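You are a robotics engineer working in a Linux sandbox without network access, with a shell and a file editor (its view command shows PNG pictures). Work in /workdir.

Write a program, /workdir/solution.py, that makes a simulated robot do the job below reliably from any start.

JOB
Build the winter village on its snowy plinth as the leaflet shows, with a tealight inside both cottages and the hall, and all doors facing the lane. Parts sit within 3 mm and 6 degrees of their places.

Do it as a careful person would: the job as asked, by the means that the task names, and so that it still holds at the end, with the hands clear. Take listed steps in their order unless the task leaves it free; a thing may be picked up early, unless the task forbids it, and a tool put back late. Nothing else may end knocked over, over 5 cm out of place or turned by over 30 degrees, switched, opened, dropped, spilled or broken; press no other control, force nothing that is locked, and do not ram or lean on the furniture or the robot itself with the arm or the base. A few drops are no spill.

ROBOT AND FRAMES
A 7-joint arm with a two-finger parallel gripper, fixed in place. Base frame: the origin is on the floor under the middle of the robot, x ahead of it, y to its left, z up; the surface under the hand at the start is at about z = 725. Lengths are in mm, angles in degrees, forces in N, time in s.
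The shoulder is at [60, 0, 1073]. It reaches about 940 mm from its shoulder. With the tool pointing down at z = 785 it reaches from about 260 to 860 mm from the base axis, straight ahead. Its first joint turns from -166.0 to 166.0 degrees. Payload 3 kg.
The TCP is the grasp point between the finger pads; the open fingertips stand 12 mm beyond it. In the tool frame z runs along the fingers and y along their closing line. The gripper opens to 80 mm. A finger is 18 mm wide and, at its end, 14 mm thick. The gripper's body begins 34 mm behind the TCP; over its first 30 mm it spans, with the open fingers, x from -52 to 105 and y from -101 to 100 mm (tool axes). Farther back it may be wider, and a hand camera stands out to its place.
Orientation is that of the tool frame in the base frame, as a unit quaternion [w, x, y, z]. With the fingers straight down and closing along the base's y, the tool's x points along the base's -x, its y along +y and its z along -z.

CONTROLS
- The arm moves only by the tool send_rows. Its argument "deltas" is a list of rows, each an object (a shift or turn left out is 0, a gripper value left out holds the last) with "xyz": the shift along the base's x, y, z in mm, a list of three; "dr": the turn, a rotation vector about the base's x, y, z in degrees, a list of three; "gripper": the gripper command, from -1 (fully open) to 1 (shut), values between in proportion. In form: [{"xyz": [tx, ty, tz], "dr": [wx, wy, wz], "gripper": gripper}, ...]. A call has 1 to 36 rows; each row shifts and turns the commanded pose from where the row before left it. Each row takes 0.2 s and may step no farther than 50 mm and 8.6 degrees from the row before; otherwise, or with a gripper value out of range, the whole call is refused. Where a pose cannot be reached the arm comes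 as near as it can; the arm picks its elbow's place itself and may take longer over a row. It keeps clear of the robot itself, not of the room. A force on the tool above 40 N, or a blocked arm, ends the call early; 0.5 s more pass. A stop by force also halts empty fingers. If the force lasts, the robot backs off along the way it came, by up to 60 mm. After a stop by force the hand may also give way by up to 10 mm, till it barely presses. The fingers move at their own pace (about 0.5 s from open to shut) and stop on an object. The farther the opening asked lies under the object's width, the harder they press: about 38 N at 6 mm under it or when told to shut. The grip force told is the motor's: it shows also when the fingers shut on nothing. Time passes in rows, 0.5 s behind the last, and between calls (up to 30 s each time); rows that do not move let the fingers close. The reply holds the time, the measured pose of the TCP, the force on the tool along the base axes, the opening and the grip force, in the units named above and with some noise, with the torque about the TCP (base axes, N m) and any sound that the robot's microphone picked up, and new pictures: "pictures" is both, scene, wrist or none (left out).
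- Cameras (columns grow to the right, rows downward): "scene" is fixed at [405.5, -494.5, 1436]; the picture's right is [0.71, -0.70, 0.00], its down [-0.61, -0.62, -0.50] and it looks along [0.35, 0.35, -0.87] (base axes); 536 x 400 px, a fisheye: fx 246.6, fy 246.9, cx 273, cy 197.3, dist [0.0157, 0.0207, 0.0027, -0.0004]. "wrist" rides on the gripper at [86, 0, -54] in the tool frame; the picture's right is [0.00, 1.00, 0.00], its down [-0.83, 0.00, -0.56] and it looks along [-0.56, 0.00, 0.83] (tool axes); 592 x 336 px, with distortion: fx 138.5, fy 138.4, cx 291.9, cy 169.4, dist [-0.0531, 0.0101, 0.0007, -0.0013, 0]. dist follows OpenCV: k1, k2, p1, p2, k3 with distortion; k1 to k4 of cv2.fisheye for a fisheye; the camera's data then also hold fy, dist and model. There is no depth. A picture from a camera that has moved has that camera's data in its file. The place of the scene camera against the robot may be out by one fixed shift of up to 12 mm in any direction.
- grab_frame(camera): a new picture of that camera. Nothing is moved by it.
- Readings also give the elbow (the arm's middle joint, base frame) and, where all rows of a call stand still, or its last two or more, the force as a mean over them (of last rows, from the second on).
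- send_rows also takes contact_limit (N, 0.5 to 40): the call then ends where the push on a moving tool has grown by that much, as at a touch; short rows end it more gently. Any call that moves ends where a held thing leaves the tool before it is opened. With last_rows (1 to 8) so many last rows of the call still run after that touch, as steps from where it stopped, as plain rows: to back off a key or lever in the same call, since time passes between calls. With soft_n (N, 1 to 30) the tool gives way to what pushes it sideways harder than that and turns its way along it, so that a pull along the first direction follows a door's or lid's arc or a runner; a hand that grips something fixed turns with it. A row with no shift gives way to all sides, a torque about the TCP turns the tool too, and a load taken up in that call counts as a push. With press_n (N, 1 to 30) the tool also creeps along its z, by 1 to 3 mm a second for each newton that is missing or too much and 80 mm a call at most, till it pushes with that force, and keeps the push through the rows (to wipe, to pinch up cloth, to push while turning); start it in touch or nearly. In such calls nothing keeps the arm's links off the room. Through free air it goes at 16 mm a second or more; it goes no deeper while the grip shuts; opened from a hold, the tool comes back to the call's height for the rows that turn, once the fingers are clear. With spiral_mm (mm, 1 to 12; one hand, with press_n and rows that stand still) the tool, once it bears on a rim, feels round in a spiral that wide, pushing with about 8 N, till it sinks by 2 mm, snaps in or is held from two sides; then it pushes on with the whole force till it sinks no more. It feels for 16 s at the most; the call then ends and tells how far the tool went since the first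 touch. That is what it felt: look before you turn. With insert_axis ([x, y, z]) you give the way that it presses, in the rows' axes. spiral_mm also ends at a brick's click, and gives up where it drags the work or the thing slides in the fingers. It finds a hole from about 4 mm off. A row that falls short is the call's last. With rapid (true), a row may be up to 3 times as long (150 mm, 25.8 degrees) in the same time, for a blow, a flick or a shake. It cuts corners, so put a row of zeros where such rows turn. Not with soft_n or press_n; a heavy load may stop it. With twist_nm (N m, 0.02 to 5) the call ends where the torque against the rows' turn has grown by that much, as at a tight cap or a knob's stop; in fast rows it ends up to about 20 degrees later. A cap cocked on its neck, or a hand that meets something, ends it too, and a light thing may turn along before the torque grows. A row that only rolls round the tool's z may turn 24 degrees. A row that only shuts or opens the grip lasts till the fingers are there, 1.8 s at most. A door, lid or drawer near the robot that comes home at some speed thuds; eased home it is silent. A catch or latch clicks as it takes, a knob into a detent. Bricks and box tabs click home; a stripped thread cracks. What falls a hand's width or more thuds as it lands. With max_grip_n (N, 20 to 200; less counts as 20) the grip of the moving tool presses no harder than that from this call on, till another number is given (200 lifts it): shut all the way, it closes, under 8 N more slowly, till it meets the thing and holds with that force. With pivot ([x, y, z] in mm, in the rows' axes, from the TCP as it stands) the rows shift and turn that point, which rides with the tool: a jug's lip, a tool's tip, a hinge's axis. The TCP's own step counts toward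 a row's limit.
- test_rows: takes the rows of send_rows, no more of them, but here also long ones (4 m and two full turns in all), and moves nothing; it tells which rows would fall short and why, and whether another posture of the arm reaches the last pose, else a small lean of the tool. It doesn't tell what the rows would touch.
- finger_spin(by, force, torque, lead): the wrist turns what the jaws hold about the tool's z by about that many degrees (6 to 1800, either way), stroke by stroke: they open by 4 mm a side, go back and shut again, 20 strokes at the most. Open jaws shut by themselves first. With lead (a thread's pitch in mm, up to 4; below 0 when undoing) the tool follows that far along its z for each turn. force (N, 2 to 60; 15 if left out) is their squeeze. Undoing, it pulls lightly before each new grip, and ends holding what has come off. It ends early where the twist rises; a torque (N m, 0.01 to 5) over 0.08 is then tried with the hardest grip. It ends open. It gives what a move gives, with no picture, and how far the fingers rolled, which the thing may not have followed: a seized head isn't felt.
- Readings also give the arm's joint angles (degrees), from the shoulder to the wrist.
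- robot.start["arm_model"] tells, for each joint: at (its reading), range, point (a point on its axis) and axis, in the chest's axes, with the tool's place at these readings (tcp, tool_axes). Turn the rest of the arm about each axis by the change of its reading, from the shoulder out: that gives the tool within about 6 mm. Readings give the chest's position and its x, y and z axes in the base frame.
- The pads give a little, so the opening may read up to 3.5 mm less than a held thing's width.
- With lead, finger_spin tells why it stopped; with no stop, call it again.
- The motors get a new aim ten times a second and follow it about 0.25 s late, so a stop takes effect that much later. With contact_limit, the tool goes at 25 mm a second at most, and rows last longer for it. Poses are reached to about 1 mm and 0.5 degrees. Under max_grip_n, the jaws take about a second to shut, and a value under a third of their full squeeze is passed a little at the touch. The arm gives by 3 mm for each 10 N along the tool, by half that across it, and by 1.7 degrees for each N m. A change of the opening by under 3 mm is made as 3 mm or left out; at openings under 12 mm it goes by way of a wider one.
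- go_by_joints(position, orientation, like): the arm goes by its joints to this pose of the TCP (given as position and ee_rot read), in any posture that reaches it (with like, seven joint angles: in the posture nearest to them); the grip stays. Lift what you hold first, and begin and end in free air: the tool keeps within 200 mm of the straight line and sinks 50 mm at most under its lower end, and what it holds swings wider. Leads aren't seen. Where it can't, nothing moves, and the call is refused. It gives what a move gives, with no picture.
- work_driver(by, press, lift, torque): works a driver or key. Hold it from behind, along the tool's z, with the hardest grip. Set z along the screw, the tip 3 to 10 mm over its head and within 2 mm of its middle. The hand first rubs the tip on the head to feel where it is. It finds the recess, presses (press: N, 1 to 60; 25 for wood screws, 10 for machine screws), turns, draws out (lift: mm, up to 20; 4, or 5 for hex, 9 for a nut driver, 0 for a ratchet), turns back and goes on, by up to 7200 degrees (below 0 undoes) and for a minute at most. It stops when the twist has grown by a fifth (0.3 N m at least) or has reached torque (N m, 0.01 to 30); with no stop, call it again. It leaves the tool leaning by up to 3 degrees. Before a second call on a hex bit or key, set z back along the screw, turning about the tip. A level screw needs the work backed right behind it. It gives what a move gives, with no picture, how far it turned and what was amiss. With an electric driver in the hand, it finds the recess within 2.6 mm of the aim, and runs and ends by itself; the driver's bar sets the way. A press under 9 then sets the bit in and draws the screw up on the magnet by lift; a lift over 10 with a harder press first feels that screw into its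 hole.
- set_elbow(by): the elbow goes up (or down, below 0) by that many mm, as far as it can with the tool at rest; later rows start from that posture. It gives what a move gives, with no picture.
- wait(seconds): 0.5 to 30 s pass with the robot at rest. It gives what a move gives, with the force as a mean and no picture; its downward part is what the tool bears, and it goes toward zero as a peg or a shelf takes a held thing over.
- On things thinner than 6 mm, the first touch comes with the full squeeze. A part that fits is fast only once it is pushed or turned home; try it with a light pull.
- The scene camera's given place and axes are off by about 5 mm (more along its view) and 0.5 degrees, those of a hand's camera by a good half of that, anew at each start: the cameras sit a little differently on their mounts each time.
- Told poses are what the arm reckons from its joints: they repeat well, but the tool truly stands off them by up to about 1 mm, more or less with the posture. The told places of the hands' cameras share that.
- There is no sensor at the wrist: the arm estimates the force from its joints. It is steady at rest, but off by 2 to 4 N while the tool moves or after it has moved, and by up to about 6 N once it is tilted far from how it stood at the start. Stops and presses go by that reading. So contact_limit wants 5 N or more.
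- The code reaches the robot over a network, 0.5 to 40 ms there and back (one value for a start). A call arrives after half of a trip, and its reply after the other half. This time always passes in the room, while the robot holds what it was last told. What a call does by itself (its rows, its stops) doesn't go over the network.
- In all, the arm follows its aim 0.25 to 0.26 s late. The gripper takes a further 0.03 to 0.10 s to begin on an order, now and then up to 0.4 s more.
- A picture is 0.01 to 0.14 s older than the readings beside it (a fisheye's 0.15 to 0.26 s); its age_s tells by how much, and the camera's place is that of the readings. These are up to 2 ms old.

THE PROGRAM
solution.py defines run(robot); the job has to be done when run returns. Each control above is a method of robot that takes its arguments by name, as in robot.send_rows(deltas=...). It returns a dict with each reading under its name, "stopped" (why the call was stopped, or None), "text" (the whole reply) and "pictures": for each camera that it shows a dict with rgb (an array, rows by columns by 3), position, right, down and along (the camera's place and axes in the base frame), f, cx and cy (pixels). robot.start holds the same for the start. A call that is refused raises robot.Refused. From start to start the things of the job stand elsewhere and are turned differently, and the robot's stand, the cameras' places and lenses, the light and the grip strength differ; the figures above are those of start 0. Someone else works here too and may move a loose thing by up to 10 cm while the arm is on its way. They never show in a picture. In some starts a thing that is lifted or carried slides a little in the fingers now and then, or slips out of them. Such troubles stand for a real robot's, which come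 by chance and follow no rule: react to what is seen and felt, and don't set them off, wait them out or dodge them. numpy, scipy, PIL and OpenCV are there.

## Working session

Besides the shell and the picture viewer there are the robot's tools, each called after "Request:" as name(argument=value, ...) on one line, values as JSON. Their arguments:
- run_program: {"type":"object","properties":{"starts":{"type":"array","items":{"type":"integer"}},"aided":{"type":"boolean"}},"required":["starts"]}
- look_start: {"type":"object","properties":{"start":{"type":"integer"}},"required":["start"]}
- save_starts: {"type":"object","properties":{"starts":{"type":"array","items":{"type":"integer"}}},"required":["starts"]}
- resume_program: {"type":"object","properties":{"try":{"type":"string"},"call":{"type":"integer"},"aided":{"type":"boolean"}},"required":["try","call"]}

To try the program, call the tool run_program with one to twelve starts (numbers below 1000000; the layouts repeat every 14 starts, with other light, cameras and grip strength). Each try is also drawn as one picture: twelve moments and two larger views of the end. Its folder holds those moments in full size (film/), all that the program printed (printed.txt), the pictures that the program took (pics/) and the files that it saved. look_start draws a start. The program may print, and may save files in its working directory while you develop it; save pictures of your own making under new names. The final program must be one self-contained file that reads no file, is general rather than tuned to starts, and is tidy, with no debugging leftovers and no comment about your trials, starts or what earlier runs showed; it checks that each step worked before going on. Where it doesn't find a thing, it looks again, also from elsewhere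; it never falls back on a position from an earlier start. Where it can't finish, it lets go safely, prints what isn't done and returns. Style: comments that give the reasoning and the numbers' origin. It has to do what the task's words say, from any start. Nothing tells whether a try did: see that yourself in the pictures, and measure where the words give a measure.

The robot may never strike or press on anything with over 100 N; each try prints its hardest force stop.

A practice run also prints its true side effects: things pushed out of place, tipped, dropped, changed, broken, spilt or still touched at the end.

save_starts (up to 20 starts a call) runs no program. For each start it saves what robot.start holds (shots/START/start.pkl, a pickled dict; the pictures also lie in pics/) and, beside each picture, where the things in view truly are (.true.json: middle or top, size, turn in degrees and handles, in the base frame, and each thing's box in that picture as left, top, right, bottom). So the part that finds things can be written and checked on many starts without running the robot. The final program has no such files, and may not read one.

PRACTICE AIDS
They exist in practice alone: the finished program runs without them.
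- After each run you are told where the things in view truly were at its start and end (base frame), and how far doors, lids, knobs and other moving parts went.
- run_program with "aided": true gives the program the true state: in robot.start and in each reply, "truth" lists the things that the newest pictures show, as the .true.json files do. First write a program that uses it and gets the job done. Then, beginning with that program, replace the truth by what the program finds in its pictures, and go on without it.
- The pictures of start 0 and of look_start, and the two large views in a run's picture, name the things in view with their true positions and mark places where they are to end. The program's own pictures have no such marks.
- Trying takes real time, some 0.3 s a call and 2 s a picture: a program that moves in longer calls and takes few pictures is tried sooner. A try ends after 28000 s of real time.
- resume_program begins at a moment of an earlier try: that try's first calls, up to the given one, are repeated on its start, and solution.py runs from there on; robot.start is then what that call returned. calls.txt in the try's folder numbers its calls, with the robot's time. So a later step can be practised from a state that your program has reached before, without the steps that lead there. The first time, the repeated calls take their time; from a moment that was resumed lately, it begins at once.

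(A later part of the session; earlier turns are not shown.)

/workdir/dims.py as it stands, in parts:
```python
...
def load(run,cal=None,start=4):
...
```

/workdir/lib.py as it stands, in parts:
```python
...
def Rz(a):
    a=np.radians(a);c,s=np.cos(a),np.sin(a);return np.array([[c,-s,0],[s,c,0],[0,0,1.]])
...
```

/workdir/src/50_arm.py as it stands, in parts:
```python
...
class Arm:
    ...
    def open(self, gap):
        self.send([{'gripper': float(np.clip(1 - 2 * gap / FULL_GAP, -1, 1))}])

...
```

Request:
run_program(starts=[14,15,16,17,18,19,20,21,22,23,24,25], aided=true)

```text
start 14: the program ran to its end; ended at 41 s after 28 calls; force stops 0; side effects: none; picture: runs/012_start14/film.png
truly, at the start (base frame, mm): snowy plinth middle [424.0, 363.0, 736.0], turned -46.0 degrees; battery tealight middle [512.0, 522.0, 743.0], turned 78.0 degrees; red cottage middle [731.0, 60.0, 756.0], turned -147.0 degrees; short snowy roof middle [864.0, 290.0, 754.0], turned -41.0 degrees; battery tealight middle [438.0, 546.0, 743.0], turned 130.0 degrees; cream church hall middle [171.0, 390.0, 756.0], turned 136.0 degrees; long snowy roof middle [219.0, 645.0, 755.0], turned -60.0 degrees; battery tealight middle [758.0, 297.0, 743.0], turned 134.0 degrees; blue cottage middle [327.0, 681.0, 756.0], turned 59.0 degrees; short snowy roof middle [608.0, 21.0, 754.0], turned 131.0 degrees; cream church tower middle [-12.0, 661.0, 769.0], turned -57.0 degrees; brown belfry middle [181.0, 533.0, 744.0], turned 1.0 degrees; teal spire middle [43.0, 601.0, 756.0], turned -3.0 degrees; green wooden fir middle [641.0, 175.0, 762.0], turned 132.0 degrees; green wooden fir middle [701.0, -56.0, 762.0], turned 30.0 degrees; black lamp post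 middle [730.0, 340.0, 763.0], turned 32.0 degrees
truly, at the end (base frame, mm): snowy plinth middle [424.0, 363.0, 736.0], turned -46.0 degrees; battery tealight middle [512.0, 522.0, 743.0], turned 78.0 degrees; red cottage middle [731.0, 60.0, 756.0], turned -147.0 degrees; short snowy roof middle [864.0, 290.0, 754.0], turned -41.0 degrees; battery tealight middle [438.0, 546.0, 743.0], turned 130.0 degrees; cream church hall middle [171.0, 390.0, 756.0], turned 136.0 degrees; long snowy roof middle [219.0, 645.0, 755.0], turned -60.0 degrees; battery tealight middle [758.0, 297.0, 743.0], turned 134.0 degrees; blue cottage middle [327.0, 681.0, 756.0], turned 59.0 degrees; short snowy roof middle [608.0, 21.0, 754.0], turned 131.0 degrees; cream church tower middle [-12.0, 661.0, 769.0], turned -57.0 degrees; brown belfry middle [181.0, 533.0, 744.0], turned 1.0 degrees; teal spire middle [43.0, 601.0, 756.0], turned -3.0 degrees; green wooden fir middle [641.0, 175.0, 762.0], turned 132.0 degrees; green wooden fir middle [701.0, -56.0, 762.0], turned 30.0 degrees; green wooden fir middle [873.0, 72.0, 762.0], turned -102.0 degrees

start 15: the program ran to its end; ended at 44 s after 28 calls; force stops 0; side effects: none; picture: runs/012_start15/film.png
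truly, at the start (base frame, mm): snowy plinth middle [458.0, 354.0, 736.0], turned -45.0 degrees; battery tealight middle [424.0, 603.0, 743.0], turned 20.0 degrees; red cottage middle [640.0, 95.0, 756.0], turned -89.0 degrees; short snowy roof middle [760.0, 190.0, 754.0], turned 46.0 degrees; battery tealight middle [573.0, 464.0, 743.0], turned -76.0 degrees; cream church hall middle [49.0, 570.0, 756.0], turned 5.0 degrees; long snowy roof middle [185.0, 530.0, 755.0], turned 42.0 degrees; battery tealight middle [620.0, 406.0, 743.0], turned -138.0 degrees; blue cottage middle [288.0, 654.0, 756.0], turned -26.0 degrees; short snowy roof middle [677.0, -58.0, 754.0], turned 179.0 degrees; cream church tower middle [210.0, 787.0, 769.0], turned -53.0 degrees; brown belfry middle [444.0, 676.0, 744.0], turned -115.0 degrees; teal spire middle [414.0, 773.0, 756.0], turned -116.0 degrees; green wooden fir middle [402.0, 176.0, 762.0], turned 179.0 degrees; green wooden fir middle [496.0, 65.0, 762.0], turned 94.0 degrees; green wooden fir middle [585.0, -13.0, 762.0], turned -16.0 degrees
truly, at the end (base frame, mm): snowy plinth middle [458.0, 354.0, 736.0], turned -45.0 degrees; battery tealight middle [424.0, 603.0, 743.0], turned 20.0 degrees; red cottage middle [640.0, 95.0, 756.0], turned -89.0 degrees; short snowy roof middle [760.0, 190.0, 754.0], turned 46.0 degrees; battery tealight middle [573.0, 464.0, 743.0], turned -76.0 degrees; cream church hall middle [49.0, 570.0, 756.0], turned 5.0 degrees; long snowy roof middle [185.0, 530.0, 755.0], turned 42.0 degrees; battery tealight middle [620.0, 406.0, 743.0], turned -138.0 degrees; blue cottage middle [288.0, 654.0, 756.0], turned -26.0 degrees; short snowy roof middle [677.0, -58.0, 754.0], turned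 179.0 degrees; cream church tower middle [210.0, 787.0, 769.0], turned -53.0 degrees; brown belfry middle [444.0, 676.0, 744.0], turned -115.0 degrees; teal spire middle [414.0, 773.0, 756.0], turned -116.0 degrees; green wooden fir middle [402.0, 176.0, 762.0], turned 179.0 degrees; green wooden fir middle [496.0, 65.0, 762.0], turned 94.0 degrees; green wooden fir middle [585.0, -13.0, 762.0], turned -16.0 degrees

start 16: the program ran to its end; ended at 47 s after 28 calls; force stops 0; side effects: none; picture: runs/012_start16/film.png
truly, at the start (base frame, mm): snowy plinth middle [392.0, -93.0, 736.0], turned 97.0 degrees; battery tealight middle [662.0, 41.0, 743.0], turned -67.0 degrees; red cottage middle [371.0, -421.0, 756.0], turned 96.0 degrees; short snowy roof middle [587.0, -627.0, 754.0], turned 124.0 degrees; battery tealight middle [618.0, -71.0, 743.0], turned 142.0 degrees; cream church hall middle [383.0, 416.0, 756.0], turned 144.0 degrees; long snowy roof middle [413.0, 281.0, 755.0], turned -26.0 degrees; battery tealight middle [661.0, -231.0, 743.0], turned 43.0 degrees; blue cottage middle [584.0, 152.0, 756.0], turned -20.0 degrees; short snowy roof middle [670.0, -442.0, 754.0], turned 91.0 degrees; cream church tower middle [576.0, 373.0, 769.0], turned -59.0 degrees; brown belfry middle [296.0, 218.0, 744.0], turned 158.0 degrees; teal spire middle [531.0, 265.0, 756.0], turned 60.0 degrees; green wooden fir middle [543.0, -393.0, 762.0], turned -76.0 degrees; green wooden fir middle [454.0, -512.0, 762.0], turned -179.0 degrees; green wooden fir middle [564.0, -169.0, 762.0], turned 60.0 degrees
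truly, at the end (base frame, mm): snowy plinth middle [392.0, -93.0, 736.0], turned 97.0 degrees; battery tealight middle [662.0, 41.0, 743.0], turned -67.0 degrees; red cottage middle [371.0, -421.0, 756.0], turned 96.0 degrees; short snowy roof middle [587.0, -627.0, 754.0], turned 124.0 degrees; battery tealight middle [618.0, -71.0, 743.0], turned 142.0 degrees; cream church hall middle [383.0, 416.0, 756.0], turned 144.0 degrees; long snowy roof middle [413.0, 281.0, 755.0], turned -26.0 degrees; battery tealight middle [661.0, -231.0, 743.0], turned 43.0 degrees; blue cottage middle [584.0, 152.0, 756.0], turned -20.0 degrees; short snowy roof middle [670.0, -442.0, 754.0], turned 91.0 degrees; cream church tower middle [576.0, 373.0, 769.0], turned -59.0 degrees; brown belfry middle [296.0, 218.0, 744.0], turned 158.0 degrees; teal spire middle [531.0, 265.0, 756.0], turned 60.0 degrees; green wooden fir middle [543.0, -393.0, 762.0], turned -76.0 degrees; green wooden fir middle [454.0, -512.0, 762.0], turned -179.0 degrees; green wooden fir middle [564.0, -169.0, 762.0], turned 60.0 degrees

start 17: the program ran to its end; ended at 45 s after 28 calls; force stops 0; side effects: none; picture: runs/012_start17/film.png
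truly, at the start (base frame, mm): snowy plinth middle [391.0, -161.0, 736.0], turned 87.0 degrees; battery tealight middle [629.0, -43.0, 743.0], turned 17.0 degrees; red cottage middle [643.0, -633.0, 756.0], turned -21.0 degrees; short snowy roof middle [337.0, -564.0, 754.0], turned -26.0 degrees; battery tealight middle [583.0, -124.0, 743.0], turned 174.0 degrees; cream church hall middle [312.0, 224.0, 756.0], turned 31.0 degrees; long snowy roof middle [478.0, 163.0, 755.0], turned -61.0 degrees; battery tealight middle [587.0, -342.0, 743.0], turned -122.0 degrees; blue cottage middle [679.0, 286.0, 756.0], turned 82.0 degrees; short snowy roof middle [414.0, -675.0, 754.0], turned 89.0 degrees; cream church tower middle [316.0, 351.0, 769.0], turned 3.0 degrees; brown belfry middle [610.0, 59.0, 744.0], turned -127.0 degrees; teal spire middle [567.0, 338.0, 756.0], turned -14.0 degrees; green wooden fir middle [641.0, -439.0, 762.0], turned -22.0 degrees; green wooden fir middle [594.0, -536.0, 762.0], turned -91.0 degrees; green wooden fir middle [718.0, -541.0, 762.0], turned 167.0 degrees
truly, at the end (base frame, mm): snowy plinth middle [391.0, -161.0, 736.0], turned 87.0 degrees; battery tealight middle [629.0, -43.0, 743.0], turned 17.0 degrees; red cottage middle [643.0, -633.0, 756.0], turned -21.0 degrees; short snowy roof middle [337.0, -564.0, 754.0], turned -26.0 degrees; battery tealight middle [583.0, -124.0, 743.0], turned 174.0 degrees; cream church hall middle [312.0, 224.0, 756.0], turned 31.0 degrees; long snowy roof middle [478.0, 163.0, 755.0], turned -61.0 degrees; battery tealight middle [587.0, -342.0, 743.0], turned -122.0 degrees; blue cottage middle [679.0, 286.0, 756.0], turned 82.0 degrees; short snowy roof middle [414.0,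 -675.0, 754.0], turned 89.0 degrees; cream church tower middle [316.0, 351.0, 769.0], turned 3.0 degrees; brown belfry middle [610.0, 59.0, 744.0], turned -127.0 degrees; teal spire middle [567.0, 338.0, 756.0], turned -14.0 degrees; green wooden fir middle [641.0, -439.0, 762.0], turned -22.0 degrees; green wooden fir middle [594.0, -536.0, 762.0], turned -91.0 degrees; green wooden fir middle [718.0, -541.0, 762.0], turned 167.0 degrees

start 18: the program ran to its end; ended at 45 s after 28 calls; force stops 0; side effects: none; picture: runs/012_start18/film.png
truly, at the start (base frame, mm): snowy plinth middle [511.0, -100.0, 736.0], turned -90.0 degrees; battery tealight middle [688.0, -105.0, 743.0], turned 36.0 degrees; red cottage middle [528.0, -398.0, 756.0], turned -58.0 degrees; short snowy roof middle [739.0, -398.0, 754.0], turned 158.0 degrees; battery tealight middle [670.0, -31.0, 743.0], turned 10.0 degrees; cream church hall middle [353.0, 286.0, 756.0], turned -82.0 degrees; long snowy roof middle [757.0, 248.0, 755.0], turned 60.0 degrees; battery tealight middle [664.0, -261.0, 743.0], turned 118.0 degrees; blue cottage middle [675.0, 69.0, 756.0], turned -180.0 degrees; short snowy roof middle [368.0, -510.0, 754.0], turned 138.0 degrees; cream church tower middle [359.0, 1.0, 769.0], turned -119.0 degrees; brown belfry middle [530.0, 270.0, 744.0], turned 4.0 degrees; teal spire middle [485.0, 333.0, 756.0], turned 92.0 degrees; green wooden fir middle [431.0, -380.0, 762.0], turned 24.0 degrees; green wooden fir middle [639.0, -452.0, 762.0], turned 144.0 degrees; green wooden fir middle [557.0, -502.0, 762.0], turned -150.0 degrees
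truly, at the end (base frame, mm): snowy plinth middle [511.0, -100.0, 736.0], turned -90.0 degrees; battery tealight middle [688.0, -105.0, 743.0], turned 36.0 degrees; red cottage middle [528.0, -398.0, 756.0], turned -58.0 degrees; short snowy roof middle [739.0, -398.0, 754.0], turned 158.0 degrees; battery tealight middle [670.0, -31.0, 743.0], turned 10.0 degrees; cream church hall middle [353.0, 286.0, 756.0], turned -82.0 degrees; long snowy roof middle [757.0, 248.0, 755.0], turned 60.0 degrees; battery tealight middle [664.0, -261.0, 743.0], turned 118.0 degrees; blue cottage middle [675.0, 69.0, 756.0], turned -180.0 degrees; short snowy roof middle [368.0, -510.0, 754.0], turned 138.0 degrees; cream church tower middle [359.0, 1.0, 769.0], turned -119.0 degrees; brown belfry middle [530.0, 270.0, 744.0], turned 4.0 degrees; teal spire middle [485.0, 333.0, 756.0], turned 92.0 degrees; green wooden fir middle [431.0, -380.0, 762.0], turned 24.0 degrees; green wooden fir middle [639.0, -452.0, 762.0], turned 144.0 degrees; green wooden fir middle [557.0, -502.0, 762.0], turned -150.0 degrees
[-0.1  -0.7   0.3   0.    0.11  0.23] [ -11.08   -2.64    0.    126.5    -0.     56.14 -191.09] [  -1.2   -2.7   -9.8  126.4   -0.5   56.3 -190.9]

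start 19: the program ran to its end; ended at 40 s after 28 calls; force stops 0; side effects: none; picture: runs/012_start19/film.png
truly, at the start (base frame, mm): snowy plinth middle [503.0, 291.0, 736.0], turned -45.0 degrees; battery tealight middle [657.0, 383.0, 743.0], turned 135.0 degrees; red cottage middle [790.0, -141.0, 756.0], turned -145.0 degrees; short snowy roof middle [742.0, 65.0, 754.0], turned 102.0 degrees; battery tealight middle [781.0, 256.0, 743.0], turned -50.0 degrees; cream church hall middle [192.0, 396.0, 756.0], turned 107.0 degrees; long snowy roof middle [285.0, 503.0, 755.0], turned 76.0 degrees; battery tealight middle [727.0, 305.0, 743.0], turned 11.0 degrees; blue cottage middle [313.0, 676.0, 756.0], turned -163.0 degrees; short snowy roof middle [656.0, -89.0, 754.0], turned -90.0 degrees; cream church tower middle [223.0, 736.0, 769.0], turned 48.0 degrees; brown belfry middle [158.0, 549.0, 744.0], turned 176.0 degrees; teal spire middle [245.0, 628.0, 756.0], turned 43.0 degrees; green wooden fir middle [921.0, 182.0, 762.0], turned 52.0 degrees; green wooden fir middle [848.0, -25.0, 762.0], turned 39.0 degrees; green wooden fir middle [904.0, 43.0, 762.0], turned -58.0 degrees
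truly, at the end (base frame, mm): snowy plinth middle [503.0, 291.0, 736.0], turned -45.0 degrees; battery tealight middle [657.0, 383.0, 743.0], turned 135.0 degrees; red cottage middle [790.0, -141.0, 756.0], turned -145.0 degrees; short snowy roof middle [742.0, 65.0, 754.0], turned 102.0 degrees; battery tealight middle [781.0, 256.0, 743.0], turned -50.0 degrees; cream church hall middle [192.0, 396.0, 756.0], turned 107.0 degrees; long snowy roof middle [285.0, 503.0, 755.0], turned 76.0 degrees; battery tealight middle [727.0, 305.0, 743.0], turned 11.0 degrees; blue cottage middle [313.0, 676.0, 756.0], turned -163.0 degrees; short snowy roof middle [656.0, -89.0, 754.0], turned -90.0 degrees; cream church tower middle [223.0, 736.0, 769.0], turned 48.0 degrees; brown belfry middle [158.0, 549.0, 744.0], turned 176.0 degrees; teal spire middle [245.0, 628.0, 756.0], turned 43.0 degrees; green wooden fir middle [921.0, 182.0, 762.0], turned 52.0 degrees; green wooden fir middle [848.0, -25.0, 762.0], turned 39.0 degrees; green wooden fir middle [904.0, 43.0, 762.0], turned -58.0 degrees

start 20: the program ran to its end; ended at 43 s after 28 calls; force stops 0; side effects: none; picture: runs/012_start20/film.png
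truly, at the start (base frame, mm): snowy plinth middle [461.0, 309.0, 736.0], turned -51.0 degrees; battery tealight middle [553.0, 446.0, 743.0], turned -27.0 degrees; red cottage middle [823.0, -33.0, 756.0], turned -77.0 degrees; short snowy roof middle [698.0, 132.0, 754.0], turned 129.0 degrees; battery tealight middle [662.0, 424.0, 743.0], turned -139.0 degrees; cream church hall middle [129.0, 471.0, 756.0], turned -155.0 degrees; long snowy roof middle [254.0, 553.0, 755.0], turned -42.0 degrees; battery tealight middle [889.0, 139.0, 743.0], turned 70.0 degrees; blue cottage middle [299.0, 694.0, 756.0], turned -82.0 degrees; short snowy roof middle [678.0, -95.0, 754.0], turned -142.0 degrees; cream church tower middle [155.0, 623.0, 769.0], turned -178.0 degrees; brown belfry middle [280.0, 798.0, 744.0], turned 50.0 degrees; teal spire middle [335.0, 591.0, 756.0], turned 155.0 degrees; green wooden fir middle [781.0, 170.0, 762.0], turned 160.0 degrees; green wooden fir middle [602.0, 57.0, 762.0], turned 74.0 degrees; green wooden fir middle [730.0, -10.0, 762.0], turned 54.0 degrees
truly, at the end (base frame, mm): snowy plinth middle [461.0, 309.0, 736.0], turned -51.0 degrees; battery tealight middle [553.0, 446.0, 743.0], turned -27.0 degrees; red cottage middle [823.0, -33.0, 756.0], turned -77.0 degrees; short snowy roof middle [698.0, 132.0, 754.0], turned 129.0 degrees; battery tealight middle [662.0, 424.0, 743.0], turned -139.0 degrees; cream church hall middle [129.0, 471.0, 756.0], turned -155.0 degrees; long snowy roof middle [254.0, 553.0, 755.0], turned -42.0 degrees; battery tealight middle [889.0, 139.0, 743.0], turned 70.0 degrees; blue cottage middle [299.0, 694.0, 756.0], turned -82.0 degrees; short snowy roof middle [678.0, -95.0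, 754.0], turned -142.0 degrees; cream church tower middle [155.0, 623.0, 769.0], turned -178.0 degrees; brown belfry middle [280.0, 798.0, 744.0], turned 50.0 degrees; teal spire middle [335.0, 591.0, 756.0], turned 155.0 degrees; green wooden fir middle [781.0, 170.0, 762.0], turned 160.0 degrees; green wooden fir middle [602.0, 57.0, 762.0], turned 74.0 degrees; green wooden fir middle [730.0, -10.0, 762.0], turned 54.0 degrees
[ 0.17 -0.26  0.1   0.04 -0.11 -0.36] [  37.77    4.84   -0.    117.23    0.     57.92 -181.22] [  44.7    4.8   -7.1  117.3    0.8   57.9 -181.5]

start 21: the program ran to its end; ended at 43 s after 28 calls; force stops 0; side effects: none; picture: runs/012_start21/film.png
truly, at the start (base frame, mm): snowy plinth middle [484.0, 259.0, 736.0], turned -44.0 degrees; battery tealight middle [240.0, 623.0, 743.0], turned 121.0 degrees; red cottage middle [946.0, 54.0, 756.0], turned -147.0 degrees; short snowy roof middle [827.0, 219.0, 754.0], turned 48.0 degrees; battery tealight middle [737.0, 124.0, 743.0], turned -13.0 degrees; cream church hall middle [272.0, 220.0, 756.0], turned 158.0 degrees; long snowy roof middle [416.0, 706.0, 755.0], turned -18.0 degrees; battery tealight middle [545.0, 418.0, 743.0], turned 35.0 degrees; blue cottage middle [308.0, 471.0, 756.0], turned 136.0 degrees; short snowy roof middle [659.0, -98.0, 754.0], turned 78.0 degrees; cream church tower middle [67.0, 662.0, 769.0], turned -33.0 degrees; brown belfry middle [178.0, 386.0, 744.0], turned 105.0 degrees; teal spire middle [193.0, 470.0, 756.0], turned -96.0 degrees; green wooden fir middle [405.0, 65.0, 762.0], turned -153.0 degrees; green wooden fir middle [650.0, 306.0, 762.0], turned 156.0 degrees; green wooden fir middle [729.0,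 -45.0, 762.0], turned 151.0 degrees
truly, at the end (base frame, mm): snowy plinth middle [484.0, 259.0, 736.0], turned -44.0 degrees; battery tealight middle [240.0, 623.0, 743.0], turned 121.0 degrees; red cottage middle [946.0, 54.0, 756.0], turned -147.0 degrees; short snowy roof middle [827.0, 219.0, 754.0], turned 48.0 degrees; battery tealight middle [737.0, 124.0, 743.0], turned -13.0 degrees; cream church hall middle [272.0, 220.0, 756.0], turned 158.0 degrees; long snowy roof middle [416.0, 706.0, 755.0], turned -18.0 degrees; battery tealight middle [545.0, 418.0, 743.0], turned 35.0 degrees; blue cottage middle [308.0, 471.0, 756.0], turned 136.0 degrees; short snowy roof middle [659.0, -98.0, 754.0], turned 78.0 degrees; cream church tower middle [67.0, 662.0, 769.0], turned -33.0 degrees; brown belfry middle [178.0, 386.0, 744.0], turned 105.0 degrees; teal spire middle [193.0, 470.0, 756.0], turned -96.0 degrees; green wooden fir middle [405.0, 65.0, 762.0], turned -153.0 degrees; green wooden fir middle [650.0, 306.0, 762.0], turned 156.0 degrees; green wooden fir middle [729.0, -45.0, 762.0], turned 151.0 degrees
[ 0.32 -0.46  0.1   0.26 -0.02 -0.46] [  32.97    3.03   -0.    119.57   -0.     57.4  -193.02] [  41.5    3.    -8.7  119.7    0.7   57.2 -193.2]

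start 22: the program ran to its end; ended at 43 s after 28 calls; force stops 0; side effects: none; picture: runs/012_start22/film.png
truly, at the start (base frame, mm): snowy plinth middle [433.0, 250.0, 736.0], turned -40.0 degrees; battery tealight middle [599.0, 387.0, 743.0], turned -121.0 degrees; red cottage middle [822.0, 84.0, 756.0], turned 30.0 degrees; short snowy roof middle [678.0, 64.0, 754.0], turned -87.0 degrees; battery tealight middle [397.0, 584.0, 743.0], turned 179.0 degrees; cream church hall middle [167.0, 460.0, 756.0], turned -34.0 degrees; long snowy roof middle [279.0, 554.0, 755.0], turned -171.0 degrees; battery tealight middle [457.0, 451.0, 743.0], turned -149.0 degrees; blue cottage middle [362.0, 779.0, 756.0], turned 47.0 degrees; short snowy roof middle [692.0, -86.0, 754.0], turned -76.0 degrees; cream church tower middle [220.0, 631.0, 769.0], turned -51.0 degrees; brown belfry middle [47.0, 460.0, 744.0], turned 134.0 degrees; teal spire middle [39.0, 545.0, 756.0], turned 49.0 degrees; green wooden fir middle [754.0, -11.0, 762.0], turned 177.0 degrees; green wooden fir middle [814.0, 338.0, 762.0], turned 21.0 degrees; green wooden fir middle [675.0, 282.0, 762.0], turned -113.0 degrees
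truly, at the end (base frame, mm): snowy plinth middle [433.0, 250.0, 736.0], turned -40.0 degrees; battery tealight middle [599.0, 387.0, 743.0], turned -121.0 degrees; red cottage middle [822.0, 84.0, 756.0], turned 30.0 degrees; short snowy roof middle [678.0, 64.0, 754.0], turned -87.0 degrees; battery tealight middle [397.0, 584.0, 743.0], turned 179.0 degrees; cream church hall middle [167.0, 460.0, 756.0], turned -34.0 degrees; long snowy roof middle [279.0, 554.0, 755.0], turned -171.0 degrees; battery tealight middle [457.0, 451.0, 743.0], turned -149.0 degrees; blue cottage middle [362.0, 779.0, 756.0], turned 47.0 degrees; short snowy roof middle [692.0, -86.0, 754.0], turned -76.0 degrees; cream church tower middle [220.0, 631.0, 769.0], turned -51.0 degrees; brown belfry middle [47.0, 460.0, 744.0], turned 134.0 degrees; teal spire middle [39.0, 545.0, 756.0], turned 49.0 degrees; green wooden fir middle [754.0, -11.0, 762.0], turned 177.0 degrees; green wooden fir middle [814.0, 338.0, 762.0], turned 21.0 degrees; green wooden fir middle [675.0, 282.0, 762.0], turned -113.0 degrees

start 23: the program ran to its end; ended at 45 s after 28 calls; force stops 0; side effects: none; picture: runs/012_start23/film.png
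truly, at the start (base frame, mm): snowy plinth middle [451.0, -14.0, 736.0], turned -92.0 degrees; battery tealight middle [648.0, 202.0, 743.0], turned 21.0 degrees; red cottage middle [359.0, -523.0, 756.0], turned 44.0 degrees; short snowy roof middle [476.0, -386.0, 754.0], turned 32.0 degrees; battery tealight middle [631.0, 111.0, 743.0], turned -13.0 degrees; cream church hall middle [334.0, 282.0, 756.0], turned -33.0 degrees; long snowy roof middle [673.0, 320.0, 755.0], turned 104.0 degrees; battery tealight middle [708.0, -336.0, 743.0], turned 121.0 degrees; blue cottage middle [471.0, 302.0, 756.0], turned -178.0 degrees; short snowy roof middle [695.0, -480.0, 754.0], turned -168.0 degrees; cream church tower middle [328.0, 414.0, 769.0], turned -91.0 degrees; brown belfry middle [372.0, 506.0, 744.0], turned -94.0 degrees; teal spire middle [458.0, 464.0, 756.0], turned -50.0 degrees; green wooden fir middle [763.0, -264.0, 762.0], turned 92.0 degrees; green wooden fir middle [302.0, -194.0, 762.0], turned -178.0 degrees; green wooden fir middle [366.0, -437.0, 762.0], turned -161.0 degrees
truly, at the end (base frame, mm): snowy plinth middle [451.0, -14.0, 736.0], turned -92.0 degrees; battery tealight middle [648.0, 202.0, 743.0], turned 21.0 degrees; red cottage middle [359.0, -523.0, 756.0], turned 44.0 degrees; short snowy roof middle [476.0, -386.0, 754.0], turned 32.0 degrees; battery tealight middle [631.0, 111.0, 743.0], turned -13.0 degrees; cream church hall middle [334.0, 282.0, 756.0], turned -33.0 degrees; long snowy roof middle [673.0, 320.0, 755.0], turned 104.0 degrees; battery tealight middle [708.0, -336.0, 743.0], turned 121.0 degrees; blue cottage middle [471.0, 302.0, 756.0], turned -178.0 degrees; short snowy roof middle [695.0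, -480.0, 754.0], turned -168.0 degrees; cream church tower middle [328.0, 414.0, 769.0], turned -91.0 degrees; brown belfry middle [372.0, 506.0, 744.0], turned -94.0 degrees; teal spire middle [458.0, 464.0, 756.0], turned -50.0 degrees; green wooden fir middle [763.0, -264.0, 762.0], turned 92.0 degrees; green wooden fir middle [302.0, -194.0, 762.0], turned -178.0 degrees; green wooden fir middle [366.0, -437.0, 762.0], turned -161.0 degrees

start 24: the program ran to its end; ended at 41 s after 28 calls; force stops 0; side effects: none; picture: runs/012_start24/film.png
truly, at the start (base frame, mm): snowy plinth middle [372.0, 381.0, 736.0], turned -40.0 degrees; battery tealight middle [217.0, 737.0, 743.0], turned -3.0 degrees; red cottage middle [799.0, 72.0, 756.0], turned -43.0 degrees; short snowy roof middle [646.0, 31.0, 754.0], turned 113.0 degrees; battery tealight middle [701.0, 302.0, 743.0], turned -142.0 degrees; cream church hall middle [60.0, 519.0, 756.0], turned -39.0 degrees; long snowy roof middle [149.0, 646.0, 755.0], turned -30.0 degrees; battery tealight middle [389.0, 605.0, 743.0], turned -15.0 degrees; blue cottage middle [-15.0, 607.0, 756.0], turned -79.0 degrees; short snowy roof middle [500.0, 118.0, 754.0], turned -47.0 degrees; cream church tower middle [8.0, 467.0, 769.0], turned -140.0 degrees; brown belfry middle [120.0, 792.0, 744.0], turned 28.0 degrees; teal spire middle [345.0, 813.0, 756.0], turned 129.0 degrees; green wooden fir middle [398.0, 130.0, 762.0], turned -42.0 degrees; green wooden fir middle [770.0, 233.0, 762.0], turned -95.0 degrees; green wooden fir middle [574.0, 82.0, 762.0], turned 135.0 degrees
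truly, at the end (base frame, mm): snowy plinth middle [372.0, 381.0, 736.0], turned -40.0 degrees; battery tealight middle [217.0, 737.0, 743.0], turned -3.0 degrees; red cottage middle [799.0, 72.0, 756.0], turned -43.0 degrees; short snowy roof middle [646.0, 31.0, 754.0], turned 113.0 degrees; battery tealight middle [701.0, 302.0, 743.0], turned -142.0 degrees; cream church hall middle [60.0, 519.0, 756.0], turned -39.0 degrees; long snowy roof middle [149.0, 646.0, 755.0], turned -30.0 degrees; battery tealight middle [389.0, 605.0, 743.0], turned -15.0 degrees; blue cottage middle [-15.0, 607.0, 756.0], turned -79.0 degrees; short snowy roof middle [500.0, 118.0, 754.0], turned -47.0 degrees; cream church tower middle [8.0, 467.0, 769.0], turned -140.0 degrees; brown belfry middle [120.0, 792.0, 744.0], turned 28.0 degrees; teal spire middle [345.0, 813.0, 756.0], turned 129.0 degrees; green wooden fir middle [398.0, 130.0, 762.0], turned -42.0 degrees; green wooden fir middle [770.0, 233.0, 762.0], turned -95.0 degrees; green wooden fir middle [574.0, 82.0, 762.0], turned 135.0 degrees

start 25: the program ran to its end; ended at 42 s after 28 calls; force stops 0; side effects: none; picture: runs/012_start25/film.png
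truly, at the start (base frame, mm): snowy plinth middle [440.0, 286.0, 736.0], turned 132.0 degrees; battery tealight middle [410.0, 716.0, 743.0], turned -133.0 degrees; red cottage middle [671.0, 93.0, 756.0], turned 30.0 degrees; short snowy roof middle [733.0, -46.0, 754.0], turned -10.0 degrees; battery tealight middle [359.0, 603.0, 743.0], turned -39.0 degrees; cream church hall middle [56.0, 485.0, 756.0], turned 46.0 degrees; long snowy roof middle [194.0, 527.0, 755.0], turned -34.0 degrees; battery tealight middle [566.0, 436.0, 743.0], turned 104.0 degrees; blue cottage middle [271.0, 618.0, 756.0], turned -45.0 degrees; short snowy roof middle [617.0, -13.0, 754.0], turned -52.0 degrees; cream church tower middle [221.0, 711.0, 769.0], turned -53.0 degrees; brown belfry middle [130.0, 663.0, 744.0], turned -126.0 degrees; teal spire middle [69.0, 751.0, 756.0], turned -176.0 degrees; green wooden fir middle [641.0, -98.0, 762.0], turned -179.0 degrees; green wooden fir middle [444.0, 62.0, 762.0], turned -93.0 degrees; green wooden fir middle [684.0, 284.0, 762.0], turned 146.0 degrees
truly, at the end (base frame, mm): snowy plinth middle [440.0, 286.0, 736.0], turned 132.0 degrees; battery tealight middle [410.0, 716.0, 743.0], turned -133.0 degrees; red cottage middle [671.0, 93.0, 756.0], turned 30.0 degrees; short snowy roof middle [733.0, -46.0, 754.0], turned -10.0 degrees; battery tealight middle [359.0, 603.0, 743.0], turned -39.0 degrees; cream church hall middle [56.0, 485.0, 756.0], turned 46.0 degrees; long snowy roof middle [194.0, 527.0, 755.0], turned -34.0 degrees; battery tealight middle [566.0, 436.0, 743.0], turned 104.0 degrees; blue cottage middle [271.0, 618.0, 756.0], turned -45.0 degrees; short snowy roof middle [617.0, -13.0, 754.0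], turned -52.0 degrees; cream church tower middle [221.0, 711.0, 769.0], turned -53.0 degrees; brown belfry middle [130.0, 663.0, 744.0], turned -126.0 degrees; teal spire middle [69.0, 751.0, 756.0], turned -176.0 degrees; green wooden fir middle [641.0, -98.0, 762.0], turned -179.0 degrees; green wooden fir middle [444.0, 62.0, 762.0], turned -93.0 degrees; green wooden fir middle [684.0, 284.0, 762.0], turned 146.0 degrees
[ 0.21 -0.05 -0.5  -0.19  0.17 -0.16] [  37.52   -0.23   -0.    123.62   -0.01   56.62 -184.48] [  46.6   -0.1   -9.1  123.4    0.    56.9 -184.3]
```

Request:
run_program(starts=[26,27], aided=true)

```text
start 26: the program ran to its end; ended at 40 s after 28 calls; force stops 0; side effects: none; picture: runs/013_start26/film.png
truly, at the start (base frame, mm): snowy plinth middle [467.0, 111.0, 736.0], turned -90.0 degrees; battery tealight middle [646.0, 333.0, 743.0], turned -31.0 degrees; red cottage middle [575.0, -377.0, 756.0], turned 141.0 degrees; short snowy roof middle [358.0, -189.0, 754.0], turned 179.0 degrees; battery tealight middle [519.0, -247.0, 743.0], turned -141.0 degrees; cream church hall middle [697.0, 426.0, 756.0], turned 160.0 degrees; long snowy roof middle [396.0, 436.0, 755.0], turned -103.0 degrees; battery tealight middle [605.0, 70.0, 743.0], turned 4.0 degrees; blue cottage middle [516.0, 444.0, 756.0], turned -98.0 degrees; short snowy roof middle [388.0, -425.0, 754.0], turned 21.0 degrees; cream church tower middle [383.0, 568.0, 769.0], turned -75.0 degrees; brown belfry middle [543.0, 580.0, 744.0], turned -41.0 degrees; teal spire middle [289.0, 244.0, 756.0], turned 100.0 degrees; green wooden fir middle [282.0, -103.0, 762.0], turned 178.0 degrees; green wooden fir middle [624.0, -145.0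, 762.0], turned 3.0 degrees; green wooden fir middle [367.0, -323.0, 762.0], turned -121.0 degrees
truly, at the end (base frame, mm): snowy plinth middle [467.0, 111.0, 736.0], turned -90.0 degrees; battery tealight middle [646.0, 333.0, 743.0], turned -31.0 degrees; red cottage middle [575.0, -377.0, 756.0], turned 141.0 degrees; short snowy roof middle [358.0, -189.0, 754.0], turned 179.0 degrees; battery tealight middle [519.0, -247.0, 743.0], turned -141.0 degrees; cream church hall middle [697.0, 426.0, 756.0], turned 160.0 degrees; long snowy roof middle [396.0, 436.0, 755.0], turned -103.0 degrees; battery tealight middle [605.0, 70.0, 743.0], turned 4.0 degrees; blue cottage middle [516.0, 444.0, 756.0], turned -98.0 degrees; short snowy roof middle [388.0, -425.0, 754.0], turned 21.0 degrees; cream church tower middle [383.0, 568.0, 769.0], turned -75.0 degrees; brown belfry middle [543.0, 580.0, 744.0], turned -41.0 degrees; teal spire middle [289.0, 244.0, 756.0], turned 100.0 degrees; green wooden fir middle [282.0, -103.0, 762.0], turned 178.0 degrees; green wooden fir middle [624.0, -145.0, 762.0], turned 3.0 degrees; green wooden fir middle [367.0, -323.0, 762.0], turned -121.0 degrees

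start 27: the program ran to its end; ended at 40 s after 28 calls; force stops 0; side effects: none; picture: runs/013_start27/film.png
truly, at the start (base frame, mm): snowy plinth middle [467.0, 246.0, 736.0], turned -45.0 degrees; battery tealight middle [300.0, 514.0, 743.0], turned 52.0 degrees; red cottage middle [709.0, -92.0, 756.0], turned 152.0 degrees; short snowy roof middle [655.0, 299.0, 754.0], turned -131.0 degrees; battery tealight middle [421.0, 638.0, 743.0], turned -87.0 degrees; cream church hall middle [192.0, 445.0, 756.0], turned -122.0 degrees; long snowy roof middle [252.0, 727.0, 755.0], turned -7.0 degrees; battery tealight middle [555.0, 404.0, 743.0], turned 41.0 degrees; blue cottage middle [219.0, 271.0, 756.0], turned -154.0 degrees; short snowy roof middle [864.0, 14.0, 754.0], turned 67.0 degrees; cream church tower middle [153.0, 345.0, 769.0], turned 56.0 degrees; brown belfry middle [331.0, 580.0, 744.0], turned 140.0 degrees; teal spire middle [94.0, 518.0, 756.0], turned 169.0 degrees; green wooden fir middle [721.0, 57.0, 762.0], turned 110.0 degrees; green wooden fir middle [495.0, -23.0, 762.0], turned -44.0 degrees; green wooden fir middle [773.0, -144.0, 762.0], turned -103.0 degrees
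truly, at the end (base frame, mm): snowy plinth middle [467.0, 246.0, 736.0], turned -45.0 degrees; battery tealight middle [300.0, 514.0, 743.0], turned 52.0 degrees; red cottage middle [709.0, -92.0, 756.0], turned 152.0 degrees; short snowy roof middle [655.0, 299.0, 754.0], turned -131.0 degrees; battery tealight middle [421.0, 638.0, 743.0], turned -87.0 degrees; cream church hall middle [192.0, 445.0, 756.0], turned -122.0 degrees; long snowy roof middle [252.0, 727.0, 755.0], turned -7.0 degrees; battery tealight middle [555.0, 404.0, 743.0], turned 41.0 degrees; blue cottage middle [219.0, 271.0, 756.0], turned -154.0 degrees; short snowy roof middle [864.0, 14.0, 754.0], turned 67.0 degrees; cream church tower middle [153.0, 345.0, 769.0], turned 56.0 degrees; brown belfry middle [331.0, 580.0, 744.0], turned 140.0 degrees; teal spire middle [94.0, 518.0, 756.0], turned 169.0 degrees; green wooden fir middle [721.0, 57.0, 762.0], turned 110.0 degrees; green wooden fir middle [773.0, -144.0, 762.0], turned -103.0 degrees; black lamp post middle [762.0, 175.0, 763.0], turned 152.0 degrees
[ 0.27  0.07 -0.2   0.11  0.04  0.18] [  32.68   -0.45   -0.    123.84   -0.     56.6  -192.31] [  42.8   -0.4  -10.1  123.8    0.    56.6 -192.5]
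```

```bash
cd /workdir; cat > lf.py <<'E'
from lib import *
import glob
ims=[]
for f in sorted(glob.glob('runs/01[23]_*/log.pkl')):
    st,L=pickle.load(open(f,'rb'))
    lf=[t for r in L for t in r['truth'] if 'village leaflet' in t['name']]
    names=set(t['name'] for r in L for t in r['truth'])
    pl=[t for r in L for t in r['truth'] if 'plinth' in t['name']][0]
    if lf:
        t=lf[0]; d=Rz(-t['yaw'])@(np.array(t['centre'])-pl['centre']); print(f,t['centre'],t['size'],t['yaw'],d.round(0),pl['yaw'])
    else: print(f,'none')
    im=L[-1]['pictures']['wrist']['rgb'][::-1,::-1,::-1]
    ims.append(cv2.resize(im[55:215,176:416],None,fx=2,fy=2,interpolation=cv2.INTER_CUBIC))
print(names)
while len(ims)%4: ims.append(ims[0]*0)
cv2.imwrite('v/a.png',np.vstack([np.hstack(ims[i:i+4]) for i in range(0,len(ims),4)]))
E
python lf.py
```

```text
runs/012_start14/log.pkl [698.0, 590.0, 858.0] [420.0, 193.0, 265.0] -51.0 [ -4. 356. 122.] -46.0
runs/012_start15/log.pkl none
runs/012_start16/log.pkl none
runs/012_start17/log.pkl none
runs/012_start18/log.pkl none
runs/012_start19/log.pkl none
runs/012_start20/log.pkl none
runs/012_start21/log.pkl none
runs/012_start22/log.pkl none
runs/012_start23/log.pkl none
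runs/012_start24/log.pkl none
runs/012_start25/log.pkl none
runs/013_start26/log.pkl none
runs/013_start27/log.pkl none
{'green wooden fir', 'red cottage', 'teal spire', 'cream church hall', 'brown belfry', 'long snowy roof', 'battery tealight', 'black lamp post', 'short snowy roof', 'cream church tower', 'snowy plinth', 'blue cottage'}
```

View /workdir/v/a.png

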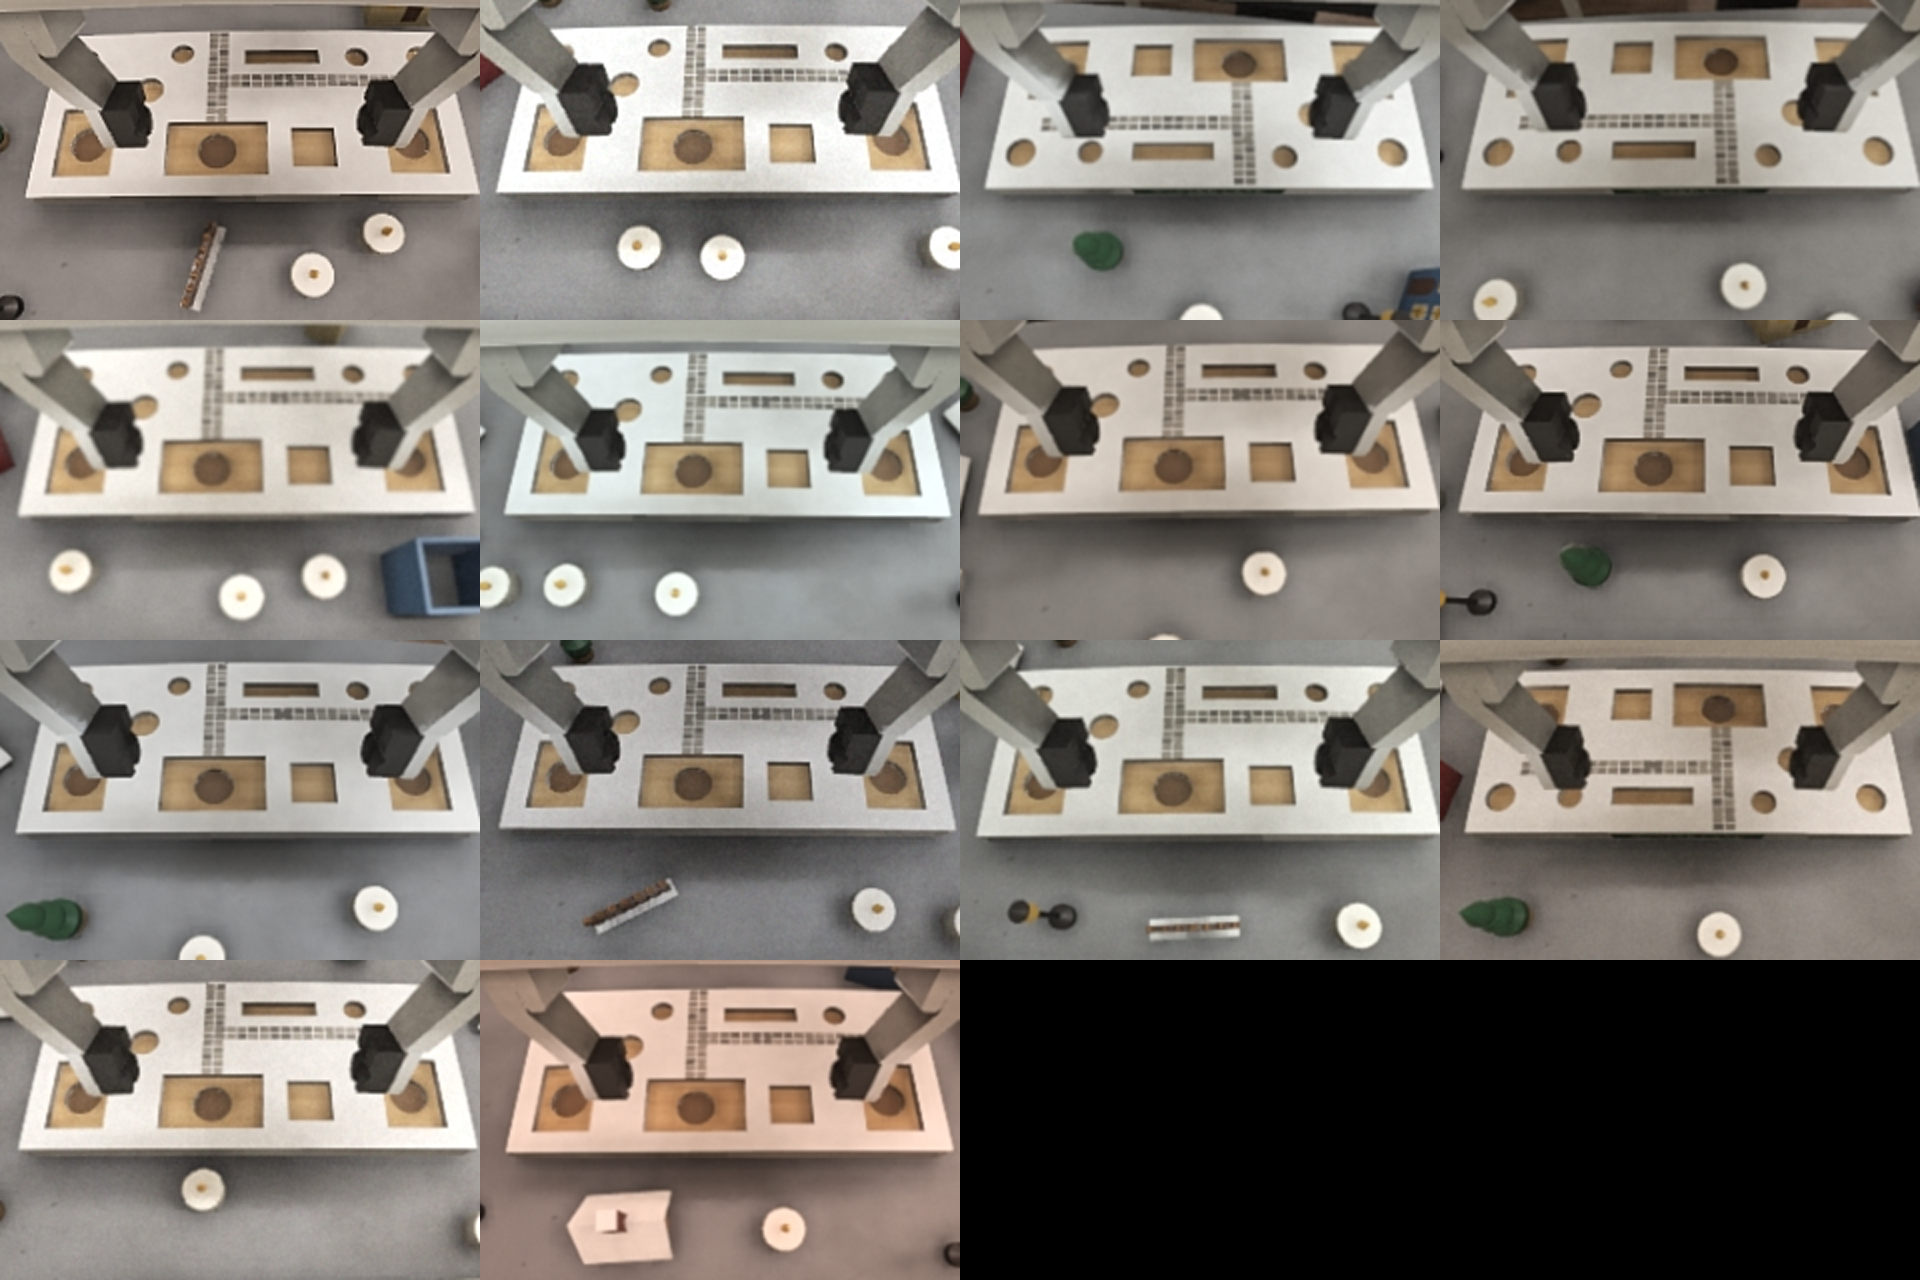

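```bash
cd /workdir; python - <<'E'
from lib import *
st,L=pickle.load(open('runs/012_start21/log.pkl','rb'))
ims=[r['pictures']['wrist']['rgb'][::-1,::-1,::-1] for r in L][:12]
cv2.imwrite('v/a.png',np.vstack([np.hstack(ims[i:i+3]) for i in range(0,len(ims),3)]))
E
```

```text
(no output)
```

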